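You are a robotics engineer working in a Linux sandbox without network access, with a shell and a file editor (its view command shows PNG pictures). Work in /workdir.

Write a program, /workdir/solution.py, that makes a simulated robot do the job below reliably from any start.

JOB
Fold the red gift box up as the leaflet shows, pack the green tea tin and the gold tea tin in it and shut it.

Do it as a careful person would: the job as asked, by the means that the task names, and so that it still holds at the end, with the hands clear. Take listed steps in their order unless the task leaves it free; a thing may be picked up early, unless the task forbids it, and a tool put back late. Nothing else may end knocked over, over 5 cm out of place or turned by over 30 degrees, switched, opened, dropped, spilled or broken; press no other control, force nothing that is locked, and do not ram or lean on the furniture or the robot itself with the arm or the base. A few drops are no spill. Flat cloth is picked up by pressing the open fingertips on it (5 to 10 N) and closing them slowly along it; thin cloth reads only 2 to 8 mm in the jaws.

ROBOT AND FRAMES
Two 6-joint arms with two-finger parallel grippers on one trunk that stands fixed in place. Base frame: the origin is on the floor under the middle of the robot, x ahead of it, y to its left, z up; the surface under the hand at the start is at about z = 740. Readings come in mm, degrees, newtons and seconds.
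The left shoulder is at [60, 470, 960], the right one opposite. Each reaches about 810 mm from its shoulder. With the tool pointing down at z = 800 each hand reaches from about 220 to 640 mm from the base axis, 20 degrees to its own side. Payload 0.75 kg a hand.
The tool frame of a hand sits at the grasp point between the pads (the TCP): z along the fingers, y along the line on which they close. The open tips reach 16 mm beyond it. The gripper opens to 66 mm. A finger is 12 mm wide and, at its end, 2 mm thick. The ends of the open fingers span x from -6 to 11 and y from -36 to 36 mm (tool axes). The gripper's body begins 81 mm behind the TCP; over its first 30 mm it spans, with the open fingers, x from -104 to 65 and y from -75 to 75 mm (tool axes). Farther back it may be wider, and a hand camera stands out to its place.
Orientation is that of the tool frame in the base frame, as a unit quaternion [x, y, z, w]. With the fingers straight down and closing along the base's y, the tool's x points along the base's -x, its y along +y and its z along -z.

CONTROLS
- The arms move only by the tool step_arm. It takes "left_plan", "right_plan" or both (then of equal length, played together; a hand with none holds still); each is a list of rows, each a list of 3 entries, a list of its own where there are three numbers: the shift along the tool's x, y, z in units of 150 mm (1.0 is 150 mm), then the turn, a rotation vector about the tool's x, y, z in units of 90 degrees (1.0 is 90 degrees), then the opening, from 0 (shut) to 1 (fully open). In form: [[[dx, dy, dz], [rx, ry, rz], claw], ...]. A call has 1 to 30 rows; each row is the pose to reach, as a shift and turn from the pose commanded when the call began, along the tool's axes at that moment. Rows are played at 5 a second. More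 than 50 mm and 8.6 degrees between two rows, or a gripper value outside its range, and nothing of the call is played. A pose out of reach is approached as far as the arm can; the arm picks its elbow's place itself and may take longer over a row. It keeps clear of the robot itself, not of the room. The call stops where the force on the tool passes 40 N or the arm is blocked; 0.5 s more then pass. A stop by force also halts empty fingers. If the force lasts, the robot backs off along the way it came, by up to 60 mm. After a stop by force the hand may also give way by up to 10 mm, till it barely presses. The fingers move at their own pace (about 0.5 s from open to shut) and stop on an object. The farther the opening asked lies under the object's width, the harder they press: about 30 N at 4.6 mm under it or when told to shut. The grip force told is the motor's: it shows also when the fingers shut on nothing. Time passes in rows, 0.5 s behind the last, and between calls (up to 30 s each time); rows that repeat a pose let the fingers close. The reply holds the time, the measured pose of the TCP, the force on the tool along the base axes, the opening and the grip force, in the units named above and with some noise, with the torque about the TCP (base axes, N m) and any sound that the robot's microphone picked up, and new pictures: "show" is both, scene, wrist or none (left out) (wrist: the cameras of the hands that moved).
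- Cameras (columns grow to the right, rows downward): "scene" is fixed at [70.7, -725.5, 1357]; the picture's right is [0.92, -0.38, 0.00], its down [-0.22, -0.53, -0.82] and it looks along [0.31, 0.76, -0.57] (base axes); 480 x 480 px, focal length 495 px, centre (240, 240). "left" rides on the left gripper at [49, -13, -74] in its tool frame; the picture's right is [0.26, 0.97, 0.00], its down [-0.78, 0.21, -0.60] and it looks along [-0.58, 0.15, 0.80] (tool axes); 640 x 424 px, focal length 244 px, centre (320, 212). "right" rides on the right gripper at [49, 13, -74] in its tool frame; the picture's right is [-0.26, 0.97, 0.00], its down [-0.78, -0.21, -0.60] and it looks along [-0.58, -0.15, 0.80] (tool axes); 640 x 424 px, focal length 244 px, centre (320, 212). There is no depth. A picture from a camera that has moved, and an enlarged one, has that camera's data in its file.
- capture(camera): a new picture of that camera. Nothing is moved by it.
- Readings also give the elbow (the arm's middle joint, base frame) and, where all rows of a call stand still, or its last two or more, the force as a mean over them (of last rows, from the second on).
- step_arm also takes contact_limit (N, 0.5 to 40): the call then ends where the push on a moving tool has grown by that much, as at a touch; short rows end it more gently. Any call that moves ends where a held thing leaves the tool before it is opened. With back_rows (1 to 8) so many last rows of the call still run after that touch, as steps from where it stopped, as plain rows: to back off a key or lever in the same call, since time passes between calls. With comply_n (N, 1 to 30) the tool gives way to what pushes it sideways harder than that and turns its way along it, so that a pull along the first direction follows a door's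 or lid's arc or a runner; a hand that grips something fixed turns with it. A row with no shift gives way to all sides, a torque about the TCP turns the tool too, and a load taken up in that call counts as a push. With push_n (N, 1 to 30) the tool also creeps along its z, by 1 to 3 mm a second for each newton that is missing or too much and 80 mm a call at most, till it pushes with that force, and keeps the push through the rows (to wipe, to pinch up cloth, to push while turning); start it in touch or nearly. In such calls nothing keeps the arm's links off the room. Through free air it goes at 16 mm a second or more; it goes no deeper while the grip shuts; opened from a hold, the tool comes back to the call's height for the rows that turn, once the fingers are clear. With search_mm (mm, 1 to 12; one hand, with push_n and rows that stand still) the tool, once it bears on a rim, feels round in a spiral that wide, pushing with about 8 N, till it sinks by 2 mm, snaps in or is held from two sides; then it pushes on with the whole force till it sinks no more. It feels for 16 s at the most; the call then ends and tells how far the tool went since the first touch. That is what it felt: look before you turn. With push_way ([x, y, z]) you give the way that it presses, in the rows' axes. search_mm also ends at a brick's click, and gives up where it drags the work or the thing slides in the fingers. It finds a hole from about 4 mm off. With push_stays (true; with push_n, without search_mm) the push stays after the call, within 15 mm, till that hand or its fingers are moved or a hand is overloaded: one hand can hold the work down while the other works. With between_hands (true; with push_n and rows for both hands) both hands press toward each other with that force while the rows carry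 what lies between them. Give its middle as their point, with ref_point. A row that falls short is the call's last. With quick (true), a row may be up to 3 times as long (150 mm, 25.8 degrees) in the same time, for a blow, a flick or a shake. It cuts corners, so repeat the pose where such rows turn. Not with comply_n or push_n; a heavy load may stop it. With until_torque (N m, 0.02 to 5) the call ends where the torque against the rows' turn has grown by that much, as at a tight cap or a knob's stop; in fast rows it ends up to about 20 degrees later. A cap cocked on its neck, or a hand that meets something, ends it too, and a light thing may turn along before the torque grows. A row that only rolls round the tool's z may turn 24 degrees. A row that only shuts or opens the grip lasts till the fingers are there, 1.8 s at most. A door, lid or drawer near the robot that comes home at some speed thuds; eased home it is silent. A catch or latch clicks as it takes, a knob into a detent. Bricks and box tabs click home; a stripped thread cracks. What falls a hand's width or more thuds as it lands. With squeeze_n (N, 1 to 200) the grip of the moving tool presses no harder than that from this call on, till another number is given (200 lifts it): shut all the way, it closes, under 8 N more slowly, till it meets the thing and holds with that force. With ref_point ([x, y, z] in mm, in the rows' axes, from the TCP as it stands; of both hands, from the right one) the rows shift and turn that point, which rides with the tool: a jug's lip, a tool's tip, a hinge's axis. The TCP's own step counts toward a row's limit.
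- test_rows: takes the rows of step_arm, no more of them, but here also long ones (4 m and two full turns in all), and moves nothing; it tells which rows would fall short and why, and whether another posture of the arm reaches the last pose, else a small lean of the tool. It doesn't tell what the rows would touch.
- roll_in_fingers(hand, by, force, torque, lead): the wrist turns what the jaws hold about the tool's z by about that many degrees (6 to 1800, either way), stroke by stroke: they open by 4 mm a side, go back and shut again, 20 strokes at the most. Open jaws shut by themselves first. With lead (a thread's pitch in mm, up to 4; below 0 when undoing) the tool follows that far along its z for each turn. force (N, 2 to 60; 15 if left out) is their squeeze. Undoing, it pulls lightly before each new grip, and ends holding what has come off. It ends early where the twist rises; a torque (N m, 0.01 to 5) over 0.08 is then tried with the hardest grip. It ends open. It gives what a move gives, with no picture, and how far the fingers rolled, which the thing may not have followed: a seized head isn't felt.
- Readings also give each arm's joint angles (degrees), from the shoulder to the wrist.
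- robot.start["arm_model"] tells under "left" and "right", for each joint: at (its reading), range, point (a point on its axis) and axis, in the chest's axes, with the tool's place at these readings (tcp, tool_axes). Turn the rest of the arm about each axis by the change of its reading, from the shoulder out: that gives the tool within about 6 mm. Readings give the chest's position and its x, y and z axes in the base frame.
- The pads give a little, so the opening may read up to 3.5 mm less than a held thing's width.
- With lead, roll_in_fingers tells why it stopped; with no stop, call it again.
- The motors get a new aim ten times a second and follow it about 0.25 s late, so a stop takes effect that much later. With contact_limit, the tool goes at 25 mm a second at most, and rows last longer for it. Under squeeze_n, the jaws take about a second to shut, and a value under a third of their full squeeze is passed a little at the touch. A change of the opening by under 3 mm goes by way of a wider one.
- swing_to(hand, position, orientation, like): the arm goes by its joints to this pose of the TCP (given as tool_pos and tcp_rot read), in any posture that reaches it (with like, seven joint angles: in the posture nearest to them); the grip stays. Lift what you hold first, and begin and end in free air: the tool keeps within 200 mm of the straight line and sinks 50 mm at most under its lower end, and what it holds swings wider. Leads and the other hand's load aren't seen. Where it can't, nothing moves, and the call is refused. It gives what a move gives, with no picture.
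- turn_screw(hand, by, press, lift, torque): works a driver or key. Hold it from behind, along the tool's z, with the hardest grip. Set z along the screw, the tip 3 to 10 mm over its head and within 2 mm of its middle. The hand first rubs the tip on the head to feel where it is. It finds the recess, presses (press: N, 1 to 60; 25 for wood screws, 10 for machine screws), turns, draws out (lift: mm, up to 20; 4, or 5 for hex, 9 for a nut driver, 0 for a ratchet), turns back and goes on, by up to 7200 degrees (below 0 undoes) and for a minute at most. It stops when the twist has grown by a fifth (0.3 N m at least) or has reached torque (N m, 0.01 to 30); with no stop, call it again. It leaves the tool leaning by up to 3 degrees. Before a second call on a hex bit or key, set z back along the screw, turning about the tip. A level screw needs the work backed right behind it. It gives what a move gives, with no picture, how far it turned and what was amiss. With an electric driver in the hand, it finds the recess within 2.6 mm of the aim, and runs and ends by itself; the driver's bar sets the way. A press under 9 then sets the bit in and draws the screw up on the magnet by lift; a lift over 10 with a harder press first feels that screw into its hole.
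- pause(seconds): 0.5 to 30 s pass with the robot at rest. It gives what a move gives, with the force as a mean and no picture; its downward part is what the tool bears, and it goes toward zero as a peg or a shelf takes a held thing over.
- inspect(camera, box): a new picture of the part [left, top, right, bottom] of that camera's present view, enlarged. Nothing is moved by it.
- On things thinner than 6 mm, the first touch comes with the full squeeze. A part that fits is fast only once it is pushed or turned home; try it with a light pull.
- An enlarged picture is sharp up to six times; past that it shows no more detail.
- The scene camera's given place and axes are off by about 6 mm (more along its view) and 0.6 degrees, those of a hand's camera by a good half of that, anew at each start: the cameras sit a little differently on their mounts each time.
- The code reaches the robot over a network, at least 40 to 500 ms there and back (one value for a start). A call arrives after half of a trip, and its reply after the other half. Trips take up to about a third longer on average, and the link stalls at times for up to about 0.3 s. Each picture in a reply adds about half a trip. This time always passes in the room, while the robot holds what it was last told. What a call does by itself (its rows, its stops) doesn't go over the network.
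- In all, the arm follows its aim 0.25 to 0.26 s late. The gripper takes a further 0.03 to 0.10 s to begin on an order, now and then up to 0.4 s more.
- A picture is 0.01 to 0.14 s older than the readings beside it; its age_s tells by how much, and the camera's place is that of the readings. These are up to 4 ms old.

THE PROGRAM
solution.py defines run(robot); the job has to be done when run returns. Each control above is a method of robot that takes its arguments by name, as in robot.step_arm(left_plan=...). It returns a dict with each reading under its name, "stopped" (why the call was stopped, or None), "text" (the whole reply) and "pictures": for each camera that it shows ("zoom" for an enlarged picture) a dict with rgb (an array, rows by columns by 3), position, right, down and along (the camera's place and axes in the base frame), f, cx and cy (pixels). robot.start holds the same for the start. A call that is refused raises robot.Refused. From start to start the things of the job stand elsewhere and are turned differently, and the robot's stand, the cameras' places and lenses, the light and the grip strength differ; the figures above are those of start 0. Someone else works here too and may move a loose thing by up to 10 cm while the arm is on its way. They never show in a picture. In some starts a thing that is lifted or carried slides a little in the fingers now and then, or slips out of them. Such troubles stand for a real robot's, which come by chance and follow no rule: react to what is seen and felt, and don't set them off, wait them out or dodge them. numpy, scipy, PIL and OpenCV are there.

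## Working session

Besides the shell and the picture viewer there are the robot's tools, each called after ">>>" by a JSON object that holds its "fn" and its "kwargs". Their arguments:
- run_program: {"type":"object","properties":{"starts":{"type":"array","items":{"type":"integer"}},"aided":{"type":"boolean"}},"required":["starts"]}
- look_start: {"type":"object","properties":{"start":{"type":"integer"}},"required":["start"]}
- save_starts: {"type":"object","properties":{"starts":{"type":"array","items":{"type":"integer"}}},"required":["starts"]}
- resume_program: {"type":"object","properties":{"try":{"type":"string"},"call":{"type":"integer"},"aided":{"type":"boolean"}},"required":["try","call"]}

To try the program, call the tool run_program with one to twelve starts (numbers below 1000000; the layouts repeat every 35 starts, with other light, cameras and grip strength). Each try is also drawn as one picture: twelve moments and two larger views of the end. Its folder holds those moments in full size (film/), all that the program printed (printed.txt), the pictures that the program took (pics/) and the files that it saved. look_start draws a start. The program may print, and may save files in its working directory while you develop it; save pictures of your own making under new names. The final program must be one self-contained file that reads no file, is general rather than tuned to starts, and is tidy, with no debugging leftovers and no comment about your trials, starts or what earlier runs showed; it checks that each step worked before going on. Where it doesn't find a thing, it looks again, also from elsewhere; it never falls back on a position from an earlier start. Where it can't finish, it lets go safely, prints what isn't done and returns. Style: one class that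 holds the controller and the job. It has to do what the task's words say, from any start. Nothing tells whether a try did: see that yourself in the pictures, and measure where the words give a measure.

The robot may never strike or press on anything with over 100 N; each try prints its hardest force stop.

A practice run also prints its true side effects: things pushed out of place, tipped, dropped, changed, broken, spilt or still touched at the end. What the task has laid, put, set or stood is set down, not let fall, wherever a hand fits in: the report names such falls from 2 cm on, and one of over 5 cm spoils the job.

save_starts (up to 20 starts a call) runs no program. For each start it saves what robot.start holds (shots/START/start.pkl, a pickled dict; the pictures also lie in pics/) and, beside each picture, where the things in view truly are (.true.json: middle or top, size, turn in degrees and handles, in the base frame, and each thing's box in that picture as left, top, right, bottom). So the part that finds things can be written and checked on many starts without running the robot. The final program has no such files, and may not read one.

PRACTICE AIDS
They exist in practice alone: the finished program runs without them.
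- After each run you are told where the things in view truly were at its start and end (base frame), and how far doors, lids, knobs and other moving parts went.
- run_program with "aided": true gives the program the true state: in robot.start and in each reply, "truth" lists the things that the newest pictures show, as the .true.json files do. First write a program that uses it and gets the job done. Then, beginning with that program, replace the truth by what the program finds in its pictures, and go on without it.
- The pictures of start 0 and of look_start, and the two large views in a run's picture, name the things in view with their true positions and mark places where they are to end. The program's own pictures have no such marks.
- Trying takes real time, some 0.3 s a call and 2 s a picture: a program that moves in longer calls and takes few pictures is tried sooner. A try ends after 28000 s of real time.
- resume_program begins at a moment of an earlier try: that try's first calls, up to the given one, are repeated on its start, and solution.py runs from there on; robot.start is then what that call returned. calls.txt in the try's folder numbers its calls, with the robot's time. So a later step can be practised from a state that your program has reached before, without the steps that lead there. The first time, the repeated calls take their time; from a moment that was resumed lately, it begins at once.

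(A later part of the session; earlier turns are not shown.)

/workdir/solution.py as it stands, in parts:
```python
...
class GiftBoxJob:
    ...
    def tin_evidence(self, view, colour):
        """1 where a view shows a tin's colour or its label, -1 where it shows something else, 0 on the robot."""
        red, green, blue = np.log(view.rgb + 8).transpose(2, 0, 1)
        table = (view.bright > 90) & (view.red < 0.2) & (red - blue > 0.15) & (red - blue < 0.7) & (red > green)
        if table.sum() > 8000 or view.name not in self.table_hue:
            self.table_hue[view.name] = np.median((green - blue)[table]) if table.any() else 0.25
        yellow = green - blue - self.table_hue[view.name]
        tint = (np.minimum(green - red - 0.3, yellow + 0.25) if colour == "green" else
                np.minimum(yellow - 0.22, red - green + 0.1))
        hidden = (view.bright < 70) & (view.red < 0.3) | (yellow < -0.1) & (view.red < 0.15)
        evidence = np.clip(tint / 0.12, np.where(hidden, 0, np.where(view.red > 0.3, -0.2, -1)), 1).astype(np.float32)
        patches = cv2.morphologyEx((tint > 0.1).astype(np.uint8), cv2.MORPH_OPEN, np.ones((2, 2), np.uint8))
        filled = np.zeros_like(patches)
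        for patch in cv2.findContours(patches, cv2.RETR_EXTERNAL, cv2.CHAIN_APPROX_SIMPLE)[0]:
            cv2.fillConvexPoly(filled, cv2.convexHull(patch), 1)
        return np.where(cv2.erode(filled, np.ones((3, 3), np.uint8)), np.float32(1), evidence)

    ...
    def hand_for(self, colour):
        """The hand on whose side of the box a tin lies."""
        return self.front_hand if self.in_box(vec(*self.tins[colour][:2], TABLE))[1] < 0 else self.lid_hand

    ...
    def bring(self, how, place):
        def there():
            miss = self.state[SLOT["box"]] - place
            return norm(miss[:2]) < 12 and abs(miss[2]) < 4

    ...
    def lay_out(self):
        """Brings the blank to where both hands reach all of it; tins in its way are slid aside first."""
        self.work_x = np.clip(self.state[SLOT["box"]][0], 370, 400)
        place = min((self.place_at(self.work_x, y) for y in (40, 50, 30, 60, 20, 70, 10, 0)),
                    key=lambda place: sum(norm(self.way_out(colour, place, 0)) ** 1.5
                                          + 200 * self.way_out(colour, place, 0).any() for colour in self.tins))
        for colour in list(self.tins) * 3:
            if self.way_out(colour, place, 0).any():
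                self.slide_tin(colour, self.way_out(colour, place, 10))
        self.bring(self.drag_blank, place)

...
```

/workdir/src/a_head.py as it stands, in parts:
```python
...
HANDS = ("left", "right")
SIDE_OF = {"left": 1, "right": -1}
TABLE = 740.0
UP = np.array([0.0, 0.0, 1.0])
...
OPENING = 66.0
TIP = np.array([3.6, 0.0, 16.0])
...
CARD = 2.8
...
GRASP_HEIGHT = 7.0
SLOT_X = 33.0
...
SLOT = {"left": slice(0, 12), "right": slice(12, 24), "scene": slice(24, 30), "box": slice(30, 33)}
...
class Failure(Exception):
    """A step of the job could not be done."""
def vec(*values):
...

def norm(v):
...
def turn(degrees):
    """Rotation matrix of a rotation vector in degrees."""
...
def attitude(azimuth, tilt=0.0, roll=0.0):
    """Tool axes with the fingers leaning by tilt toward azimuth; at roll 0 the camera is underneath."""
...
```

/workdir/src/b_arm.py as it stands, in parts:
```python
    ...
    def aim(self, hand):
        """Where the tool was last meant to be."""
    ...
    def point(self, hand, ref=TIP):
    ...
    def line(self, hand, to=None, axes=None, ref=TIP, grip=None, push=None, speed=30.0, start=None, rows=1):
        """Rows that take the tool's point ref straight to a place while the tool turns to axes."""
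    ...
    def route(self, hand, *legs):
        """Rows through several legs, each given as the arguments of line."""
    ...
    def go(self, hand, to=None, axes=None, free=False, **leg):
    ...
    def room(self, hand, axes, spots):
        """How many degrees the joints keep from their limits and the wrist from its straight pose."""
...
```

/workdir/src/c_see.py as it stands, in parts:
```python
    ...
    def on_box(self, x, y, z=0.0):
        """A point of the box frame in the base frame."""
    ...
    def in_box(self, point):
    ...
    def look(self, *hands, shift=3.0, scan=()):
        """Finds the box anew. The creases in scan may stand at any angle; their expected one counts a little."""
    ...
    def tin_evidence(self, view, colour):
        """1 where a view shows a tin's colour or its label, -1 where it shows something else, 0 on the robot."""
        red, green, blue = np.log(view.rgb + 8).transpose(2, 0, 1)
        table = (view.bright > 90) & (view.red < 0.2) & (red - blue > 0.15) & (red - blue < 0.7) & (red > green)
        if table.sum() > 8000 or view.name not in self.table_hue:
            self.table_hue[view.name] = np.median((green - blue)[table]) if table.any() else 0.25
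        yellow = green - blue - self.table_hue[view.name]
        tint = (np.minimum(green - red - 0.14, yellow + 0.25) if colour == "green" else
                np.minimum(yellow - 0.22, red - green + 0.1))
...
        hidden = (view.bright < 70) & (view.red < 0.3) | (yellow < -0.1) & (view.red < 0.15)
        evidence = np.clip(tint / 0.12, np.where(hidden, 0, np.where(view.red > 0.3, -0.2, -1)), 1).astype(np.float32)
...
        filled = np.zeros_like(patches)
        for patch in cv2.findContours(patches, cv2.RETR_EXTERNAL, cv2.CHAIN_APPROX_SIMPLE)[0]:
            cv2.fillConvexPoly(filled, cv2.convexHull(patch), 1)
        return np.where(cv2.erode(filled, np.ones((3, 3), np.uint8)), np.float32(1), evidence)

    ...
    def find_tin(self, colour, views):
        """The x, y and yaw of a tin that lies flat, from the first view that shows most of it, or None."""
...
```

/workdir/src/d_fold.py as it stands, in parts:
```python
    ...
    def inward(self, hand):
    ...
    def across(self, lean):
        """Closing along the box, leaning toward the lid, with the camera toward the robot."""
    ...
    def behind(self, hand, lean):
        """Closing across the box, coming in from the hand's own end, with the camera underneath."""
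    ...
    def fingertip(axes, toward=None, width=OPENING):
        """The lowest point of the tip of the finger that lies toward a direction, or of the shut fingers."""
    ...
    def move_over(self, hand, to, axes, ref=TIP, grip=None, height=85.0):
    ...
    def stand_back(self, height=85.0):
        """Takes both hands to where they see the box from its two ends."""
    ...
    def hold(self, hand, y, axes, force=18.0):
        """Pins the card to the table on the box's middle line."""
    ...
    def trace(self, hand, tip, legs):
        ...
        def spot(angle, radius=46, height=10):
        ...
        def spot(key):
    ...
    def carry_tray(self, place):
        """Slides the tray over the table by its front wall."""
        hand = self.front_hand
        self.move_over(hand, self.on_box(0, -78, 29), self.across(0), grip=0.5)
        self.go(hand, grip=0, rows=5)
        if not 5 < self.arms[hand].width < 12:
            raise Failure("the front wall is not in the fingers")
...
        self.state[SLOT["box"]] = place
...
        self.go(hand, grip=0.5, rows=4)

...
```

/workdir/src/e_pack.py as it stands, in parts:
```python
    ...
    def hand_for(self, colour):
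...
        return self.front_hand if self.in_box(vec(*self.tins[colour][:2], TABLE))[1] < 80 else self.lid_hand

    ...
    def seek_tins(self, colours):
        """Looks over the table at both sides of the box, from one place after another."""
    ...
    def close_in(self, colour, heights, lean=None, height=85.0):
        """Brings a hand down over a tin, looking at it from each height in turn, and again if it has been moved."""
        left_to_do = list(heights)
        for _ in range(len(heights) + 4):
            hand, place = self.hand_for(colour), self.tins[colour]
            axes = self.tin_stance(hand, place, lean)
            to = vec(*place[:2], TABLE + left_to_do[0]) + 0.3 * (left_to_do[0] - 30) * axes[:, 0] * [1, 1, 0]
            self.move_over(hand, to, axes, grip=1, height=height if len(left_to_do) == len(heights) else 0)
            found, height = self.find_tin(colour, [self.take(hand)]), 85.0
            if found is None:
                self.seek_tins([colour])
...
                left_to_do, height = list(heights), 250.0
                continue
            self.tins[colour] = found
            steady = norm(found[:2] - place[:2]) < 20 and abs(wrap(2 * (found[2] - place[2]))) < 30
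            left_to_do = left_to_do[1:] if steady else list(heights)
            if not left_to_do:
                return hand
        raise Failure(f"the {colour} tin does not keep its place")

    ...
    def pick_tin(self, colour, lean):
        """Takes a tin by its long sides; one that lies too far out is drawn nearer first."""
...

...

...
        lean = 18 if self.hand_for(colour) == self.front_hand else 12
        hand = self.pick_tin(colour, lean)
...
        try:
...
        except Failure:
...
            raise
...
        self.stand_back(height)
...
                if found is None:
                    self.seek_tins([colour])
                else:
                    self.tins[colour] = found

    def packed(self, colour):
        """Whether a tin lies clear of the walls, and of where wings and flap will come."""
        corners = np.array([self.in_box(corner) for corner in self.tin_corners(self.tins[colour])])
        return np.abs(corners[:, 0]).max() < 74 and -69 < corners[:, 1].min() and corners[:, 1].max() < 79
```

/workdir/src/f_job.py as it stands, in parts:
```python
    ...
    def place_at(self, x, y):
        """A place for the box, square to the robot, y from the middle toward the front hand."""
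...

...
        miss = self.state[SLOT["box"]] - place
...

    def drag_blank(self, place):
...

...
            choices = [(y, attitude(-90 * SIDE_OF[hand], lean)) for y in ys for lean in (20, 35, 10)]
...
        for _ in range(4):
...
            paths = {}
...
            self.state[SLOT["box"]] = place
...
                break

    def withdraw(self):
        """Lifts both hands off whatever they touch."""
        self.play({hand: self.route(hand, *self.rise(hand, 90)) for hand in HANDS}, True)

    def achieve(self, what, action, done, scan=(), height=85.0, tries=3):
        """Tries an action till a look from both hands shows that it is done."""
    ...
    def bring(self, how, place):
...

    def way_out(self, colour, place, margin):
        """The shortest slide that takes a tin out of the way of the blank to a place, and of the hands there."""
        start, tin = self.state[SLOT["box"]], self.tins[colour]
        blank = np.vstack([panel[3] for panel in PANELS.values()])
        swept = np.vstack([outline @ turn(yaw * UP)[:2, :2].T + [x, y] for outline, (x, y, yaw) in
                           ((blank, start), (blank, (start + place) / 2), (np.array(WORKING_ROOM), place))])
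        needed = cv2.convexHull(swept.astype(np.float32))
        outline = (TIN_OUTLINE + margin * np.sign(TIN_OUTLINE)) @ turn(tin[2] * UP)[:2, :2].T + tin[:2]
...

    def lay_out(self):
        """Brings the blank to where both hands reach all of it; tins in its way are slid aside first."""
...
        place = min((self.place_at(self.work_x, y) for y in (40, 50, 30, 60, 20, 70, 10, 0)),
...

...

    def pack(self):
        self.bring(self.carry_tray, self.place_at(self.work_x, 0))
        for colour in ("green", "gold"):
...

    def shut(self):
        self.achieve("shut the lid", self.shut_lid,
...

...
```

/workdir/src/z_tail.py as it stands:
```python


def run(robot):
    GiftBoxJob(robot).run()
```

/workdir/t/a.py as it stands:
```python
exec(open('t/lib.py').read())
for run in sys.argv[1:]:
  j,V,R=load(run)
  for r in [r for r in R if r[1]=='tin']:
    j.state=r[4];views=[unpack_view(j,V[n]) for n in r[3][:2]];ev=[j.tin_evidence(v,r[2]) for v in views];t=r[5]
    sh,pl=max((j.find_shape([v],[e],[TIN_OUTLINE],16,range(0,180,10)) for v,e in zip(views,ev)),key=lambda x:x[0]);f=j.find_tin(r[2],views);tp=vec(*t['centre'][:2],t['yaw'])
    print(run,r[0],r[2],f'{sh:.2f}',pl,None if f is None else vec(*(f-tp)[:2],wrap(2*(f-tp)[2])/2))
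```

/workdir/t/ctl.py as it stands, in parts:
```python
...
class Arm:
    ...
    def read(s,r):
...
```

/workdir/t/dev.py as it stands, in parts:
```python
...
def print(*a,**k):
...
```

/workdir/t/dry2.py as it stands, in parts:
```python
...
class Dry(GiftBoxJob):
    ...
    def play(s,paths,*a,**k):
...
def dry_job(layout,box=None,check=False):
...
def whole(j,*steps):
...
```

View /workdir/t/m.png

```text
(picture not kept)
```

```bash
cd /workdir && git status 2>/dev/null | head -1; grep -n "def " src/e_pack.py src/f_job.py && python3 - <<'E'
s=open('src/c_see.py').read()
s=s.replace('''np.minimum(green - red - 0.3, yellow + 0.25) if colour == "green" else''','''np.minimum(green - red - 0.14, yellow + 0.25) if colour == "green" else''')
s=s.replace('''patches = cv2.morphologyEx((tint > 0.1).astype(np.uint8), cv2.MORPH_OPEN, np.ones((2, 2), np.uint8))''','''patches = cv2.morphologyEx((tint > 0.04).astype(np.uint8), cv2.MORPH_OPEN, np.ones((3, 3), np.uint8))''')
s=s.replace('''        hidden = (view.bright < 70)''','''        tint -= np.maximum(60 - view.bright, 0) / 150
        hidden = (view.bright < 70)''')
open('src/c_see.py','w').write(s)

s=open('src/f_job.py').read()
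old=s[s.index('    def drag_blank('):s.index('    def withdraw(')]
s=s.replace(old,'''    def is_at(self, place):
        miss = self.state[SLOT["box"]] - place
        return np.all(np.abs(miss) < [7, 10, 3])

    def drag_blank(self, place):
        """Slides the blank over the table under the fingers of both hands, and makes up for their slip."""
        def carried(own, part):
            x, y, yaw = self.state[SLOT["box"]] + part * (place - self.state[SLOT["box"]])
            return turn(yaw * UP) @ vec(*own, CARD) + vec(x, y, TABLE)

        for hand, ys in ((self.front_hand, (-110, -160)), (self.lid_hand, (110, 160, 210))):
            choices = [(y, attitude(-90 * SIDE_OF[hand], lean)) for y in ys for lean in (20, 35, 10)]
            self.hold(hand, *max(choices, key=lambda choice: min(7, self.room(
                hand, choice[1], [carried((0, choice[0]), part) for part in (0, 0.5, 1)]))), 10)
        for _ in range(4):
            tips = {hand: self.fingertip(self.aim(hand)[1]) for hand in HANDS}
            owns = {hand: self.in_box(self.point(hand, tips[hand]))[:2] for hand in HANDS}
            longest = max(norm(carried(own, 1) - carried(own, 0)) for own in owns.values())
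            paths = {}
            for hand, own in owns.items():
                spots = [carried(own, part) for part in np.linspace(0, 1.05, 4 + int(longest / 8))]
                paths[hand] = self.trace(hand, tips[hand], [
                    dict(to=b, push=7 * (b - a) / (norm(b - a) + 0.5) - 10 * UP) for a, b in zip(spots, spots[1:])])
            self.play(paths)
            self.state[SLOT["box"]] = place
            self.look(*HANDS, shift=3 + longest / 12)
            if self.is_at(place):
                break

''')
old=s[s.index('        def there():'):s.index('    def way_out(')]
s=s.replace(old,'''        self.achieve("move the box", lambda attempt: how(place), partial(self.is_at, place))

''')
s=s.replace("self.work_x = np.clip(self.state[SLOT[\"box\"]][0], 370, 400)","self.work_x = 403")
old=s[s.index('    def pack(self):'):s.index('    def shut(self):')]
s=s.replace(old,'''    def pack(self):
        self.bring(self.carry_tray, self.place_at(self.work_x, 0))
        for colour in ("green", "gold"):
            slot = SLOT_X * self.far * self.inward(self.hand_for(colour))
            self.achieve(f"pack the {colour} tin", partial(self.pack_tin, colour, slot), partial(self.packed, colour))

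''')
open('src/f_job.py','w').write(s)

s=open('src/d_fold.py').read()
s=s.replace('''        self.state[SLOT["box"]] = place
        self.go(hand, self.on_box(0, -78, 30), self.across(0), speed=15)
''','''        ahead = self.point(self.lid_hand) + [0, place[1] - self.state[SLOT["box"]][1], 0]
        self.state[SLOT["box"]] = place
        self.play({hand: self.line(hand, self.on_box(0, -78, 30), self.across(0), speed=15),
                   self.lid_hand: self.line(self.lid_hand, ahead, speed=20)})
''')
open('src/d_fold.py','w').write(s)

s=open('src/e_pack.py').read()
s=s.replace("self.in_box(vec(*self.tins[colour][:2], TABLE))[1] < 0 else","self.in_box(vec(*self.tins[colour][:2], TABLE))[1] < 80 else")
s=s.replace('''        """The hand on whose side of the box a tin lies."""''','''        """The hand on whose side of the back wall a tin lies."""''')
s=s.replace('''                self.seek_tins([colour])
                left_to_do''','''                self.seek_tins([colour])
                self.stand_back(250)
                left_to_do''')
old=s[s.index('    def pack_tin('):s.index('    def packed(')]
s=s.replace(old,'''    def set_down(self, hand, spot, axes, height):
        """Carries the held tin at a height, lowers it, lets go with little room and draws the fingers out."""
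        self.move_over(hand, spot + 65 * UP, axes, height=height)
        self.go(hand, spot, speed=7)
        if self.point(hand)[2] > spot[2] + 8:
            raise Failure("the tin has landed on something")
        self.go(hand, grip=60.5 / OPENING, rows=4)
        self.play({hand: self.route(hand, dict(to=spot + 28 * UP, speed=5), dict(to=spot + 70 * UP, speed=15))})

    def pack_tin(self, colour, slot, attempt):
        """Lays a tin on the box's floor at an x; if that fails, it goes back to where it lay."""
        lean = 18 if self.hand_for(colour) == self.front_hand else 12
        hand = self.pick_tin(colour, lean)
        (at, axes), height = self.aim(hand), 90 if hand == self.front_hand else 240
        try:
            self.set_down(hand, self.on_box(slot, 3, CARD + GRASP_HEIGHT), self.behind(hand, lean), height)
        except Failure:
            if self.arms[hand].width > 45:
                self.set_down(hand, at + axes @ TIP, axes, height)
            raise
        self.tins[colour] = vec(*self.on_box(slot, 3)[:2], self.state[SLOT["box"]][2])
        self.stand_back(height)
        self.move_over(self.front_hand, self.on_box(0, -50, 220), self.behind(self.front_hand, 14))
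        view, = self.look(self.front_hand)[:1]
        for colour, place in self.tins.items():
            if self.packed(colour):
                found = self.find_tin(colour, [view])
                if found is None:
                    self.seek_tins([colour])
                else:
                    self.tins[colour] = found

''')
open('src/e_pack.py','w').write(s)
E
python3 t/a.py 053_start4 052_start0 | awk '{print}' | head -30; sed -i "s/if inspect.stack(0)\[1\].function=='pack_tin'.*/pass/" t/dry2.py; cat > t/q.py <<'E'
exec(open('t/dry2.py').read())
for L in (map(int,sys.argv[1:]) if sys.argv[1:] else range(35)):
    j=dry_job(L,check=False);Dry.look=lambda s,*a,**k:[None]
    r=whole(j,j.lay_out);print(L,r[:70],end=' || ');j.state[30:33]=j.place_at(j.work_x,0);j.stand_back();j.rm=j.q5=(99,'');j.rows=[]
    r=whole(j,j.pack);print(r,flush=True)
E
export OMP_NUM_THREADS=1; (python3 t/q.py $(seq 0 2 34) > t/q0.txt & python3 t/q.py $(seq 1 2 34) > t/q1.txt; wait); cat t/q0.txt t/q1.txt | sort -n | sed 's/<pack_tin<pack//g;s/<bring<lay_out//g' | cut -c1-150
```

```text
src/e_pack.py:4:    def hand_for(self, colour):
src/e_pack.py:8:    def tin_stance(self, hand, place, lean):
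src/e_pack.py:15:    def seek_tins(self, colours):
src/e_pack.py:29:    def close_in(self, colour, heights, lean=None, height=85.0):
src/e_pack.py:49:    def slide_tin(self, colour, slide):
src/e_pack.py:60:    def pick_tin(self, colour, lean):
src/e_pack.py:78:    def pack_tin(self, colour, attempt):
src/e_pack.py:95:    def packed(self, colour):
src/f_job.py:4:    def survey(self):
src/f_job.py:27:    def place_at(self, x, y):
src/f_job.py:31:    def drag_blank(self, place):
src/f_job.py:35:        def spot(y, part):
src/f_job.py:50:    def withdraw(self):
src/f_job.py:54:    def achieve(self, what, action, done, scan=(), height=85.0, tries=3):
src/f_job.py:69:    def bring(self, how, place):
src/f_job.py:70:        def there():
src/f_job.py:76:    def way_out(self, colour, place, margin):
src/f_job.py:92:    def lay_out(self):
src/f_job.py:103:    def fold_tray(self):
src/f_job.py:116:    def fold_lid(self):
src/f_job.py:124:    def pack(self):
src/f_job.py:129:    def shut(self):
src/f_job.py:133:    def run(self):
053_start4 12 green 0.70 [468. 380. 100.] [1.  0.5 0.2]
053_start4 12 gold 0.84 [ 510. -358.  120.] [ 0.   1.5 -0.5]
053_start4 202 green 0.73 [474. 380. 100.] [1.  0.  2.2]
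053_start4 204 green 0.74 [474. 380. 100.] [2.5 1.  3.5]
053_start4 214 green 0.78 [438.  -4. 170.] [ 2.2 -3.   1. ]
053_start4 222 green 0.00 [318. 386. 110.] None
053_start4 225 green 0.00 [  78. -406.  100.] None
053_start4 228 green 0.53 [432. -16. 170.] [ -2.  -33.5   0.8]
053_start4 230 green 0.86 [432.   8. 170.] [1.2 6.2 0. ]
053_start4 232 green 0.83 [432.  -4. 170.] [ 1.8 -3.   0. ]
052_start0 13 green 0.03 [318. 416.  70.] None
052_start0 13 gold 0.72 [ 462. -328.  150.] [0.8 0.5 0.2]
052_start0 17 green 0.00 [ 132. -364.   60.] None
052_start0 17 gold 0.02 [ 456. -262.   30.] None
052_start0 21 green 0.80 [336. 380. 150.] [0.  0.5 0. ]
052_start0 21 gold 0.90 [ 462. -328.  150.] [ 0.8 -1.8  0.2]
052_start0 25 green 0.02 [ 372. -574.   30.] None
052_start0 25 gold 0.75 [ 462. -328.  150.] [-0.2  0.2  0.5]
052_start0 29 green 0.36 [336. 380. 150.] None
052_start0 29 gold 0.91 [ 456. -328.  150.] [-0.2 -2.   0.2]
0 ok room 11 hold<drag_blank | q5 33 drag_blank<bring<lay_ || ok room 10 stand_back | q5 31 pick_tin | 102s
1 ok room 23 dry_job | q5 30 hold<drag_blank | 58s || ok room 10 set_down | q5 10 pick_tin | 101s
2 ok room 16 dry_job | q5 32 slide_tin<lay_out | 58s || ok room 10 set_down | q5 7 pick_tin | 101s
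3 ok room 24 dry_job | q5 31 hold<drag_blank | 57s || ok room 10 stand_back | q5 22 pick_tin | 102s
4 ok room 23 dry_job | q5 34 drag_blank | 41s || ok room 10 stand_back | q5 18 pick_tin | 101s
5 ok room 20 dry_job | q5 34 drag_blank | 42s || ok room 10 stand_back | q5 19 pick_tin | 100s
6 ok room 10 hold<drag_blank | q5 33 drag_blank<bring<lay_ || ok room 10 stand_back | q5 23 pick_tin | 100s
7 ok room 20 dry_job | q5 32 hold<drag_blank | 41s || ok room 10 set_down | q5 24 pick_tin | 104s
8 ok room 18 hold<drag_blank | q5 31 slide_tin<lay_out | 5 || ok room 10 stand_back | q5 20 slide_tin<pick_tin | 117s
9 ok room 19 dry_job | q5 33 slide_tin<lay_out | 55s || ok room 10 stand_back | q5 27 pick_tin | 101s
10 ok room 16 dry_job | q5 26 hold<drag_blank | 43s || ok room 10 stand_back | q5 36 pick_tin | 102s
11 ok room 21 hold<drag_blank | q5 25 hold<drag_blank<bring || ok room 10 stand_back | q5 26 pick_tin | 102s
12 ok room 19 hold<drag_blank | q5 34 drag_blank<bring<lay_ || ok room 10 stand_back | q5 18 slide_tin<pick_tin | 118s
13 ok room 9 hold<drag_blank | q5 34 drag_blank<bring<lay_o || ok room 10 stand_back | q5 13 slide_tin<pick_tin | 119s
14 ok room 23 dry_job | q5 29 hold<drag_blank | 41s || ok room 10 stand_back | q5 14 pick_tin | 104s
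15 ok room 7 dry_job | q5 30 hold<drag_blank | 61s || ok room 10 stand_back | q5 13 pick_tin | 103s
16 ok room 8 hold<drag_blank | q5 31 drag_blank<bring<lay_o || ok room 10 stand_back | q5 27 pick_tin | 102s
17 ok room 22 hold<drag_blank | q5 34 drag_blank<bring<lay_ || ok room 10 stand_back | q5 14 pick_tin | 102s
18 ok room 23 dry_job | q5 33 hold<drag_blank | 42s || ok room 10 stand_back | q5 25 pick_tin | 101s
19 ok room 13 hold<drag_blank | q5 33 slide_tin<lay_out | 5 || ok room 10 stand_back | q5 30 pick_tin | 101s
20 ok room 16 hold<drag_blank | q5 30 slide_tin<lay_out | 5 || ok room 10 stand_back | q5 27 slide_tin<pick_tin | 116s
21 ok room 15 hold<drag_blank | q5 31 slide_tin<lay_out | 6 || ok room 10 set_down | q5 24 pick_tin | 103s
22 ok room 23 dry_job | q5 33 drag_blank | 42s || ok room 10 stand_back | q5 4 pick_tin | 100s
23 ok room 21 hold<drag_blank | q5 30 hold<drag_blank<bring || ok room 10 stand_back | q5 20 pick_tin | 100s
24 ok room 9 hold<drag_blank | q5 29 slide_tin<lay_out | 59 || ok room 10 stand_back | q5 20 pick_tin | 102s
25 ok room 18 hold<drag_blank | q5 34 drag_blank<bring<lay_ || ok room 10 stand_back | q5 21 slide_tin<pick_tin | 120s
26 ok room 10 hold<drag_blank | q5 32 hold<drag_blank<bring || ok room 10 stand_back | q5 20 pick_tin | 117s
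27 ok room 21 hold<drag_blank | q5 34 drag_blank<bring<lay_ || ok room 10 set_down | q5 14 pick_tin | 102s
28 ok room 19 hold<drag_blank | q5 33 drag_blank<bring<lay_ || ok room 10 stand_back | q5 38 pick_tin | 100s
29 ok room 20 hold<drag_blank | q5 33 drag_blank<bring<lay_ || ok room 10 stand_back | q5 19 pick_tin | 101s
30 ok room 19 hold<drag_blank | q5 34 drag_blank<bring<lay_ || ok room 10 stand_back | q5 27 pick_tin | 102s
31 ok room 19 dry_job | q5 34 drag_blank | 42s || ok room 10 stand_back | q5 16 slide_tin<pick_tin | 119s
32 ok room 16 dry_job | q5 17 hold<drag_blank | 60s || ok room 10 set_down | q5 6 pick_tin | 101s
33 ok room 24 drag_blank | q5 33 drag_blank | || ok room 10 stand_back | q5 25 slide_tin<pick_tin | 116s
34 ok room 19 hold<drag_blank | q5 33 drag_blank<bring<lay_ || ok room 10 stand_back | q5 13 pick_tin | 101s
```

```bash
cd /workdir && python3 t/build.py all && cat > t/s.sh <<'E'
# s.sh RUN : short summary of all starts of a run
for d in runs/$1*; do echo "== $d"; grep -E "MISS|PRINT|>|#[1-9]|Trace|Error|SNAP end" $d/out.txt | grep -v "heard: click, click" | cut -c1-170 | head -${2:-14}; done; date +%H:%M
E
```

```text
(no output)
```

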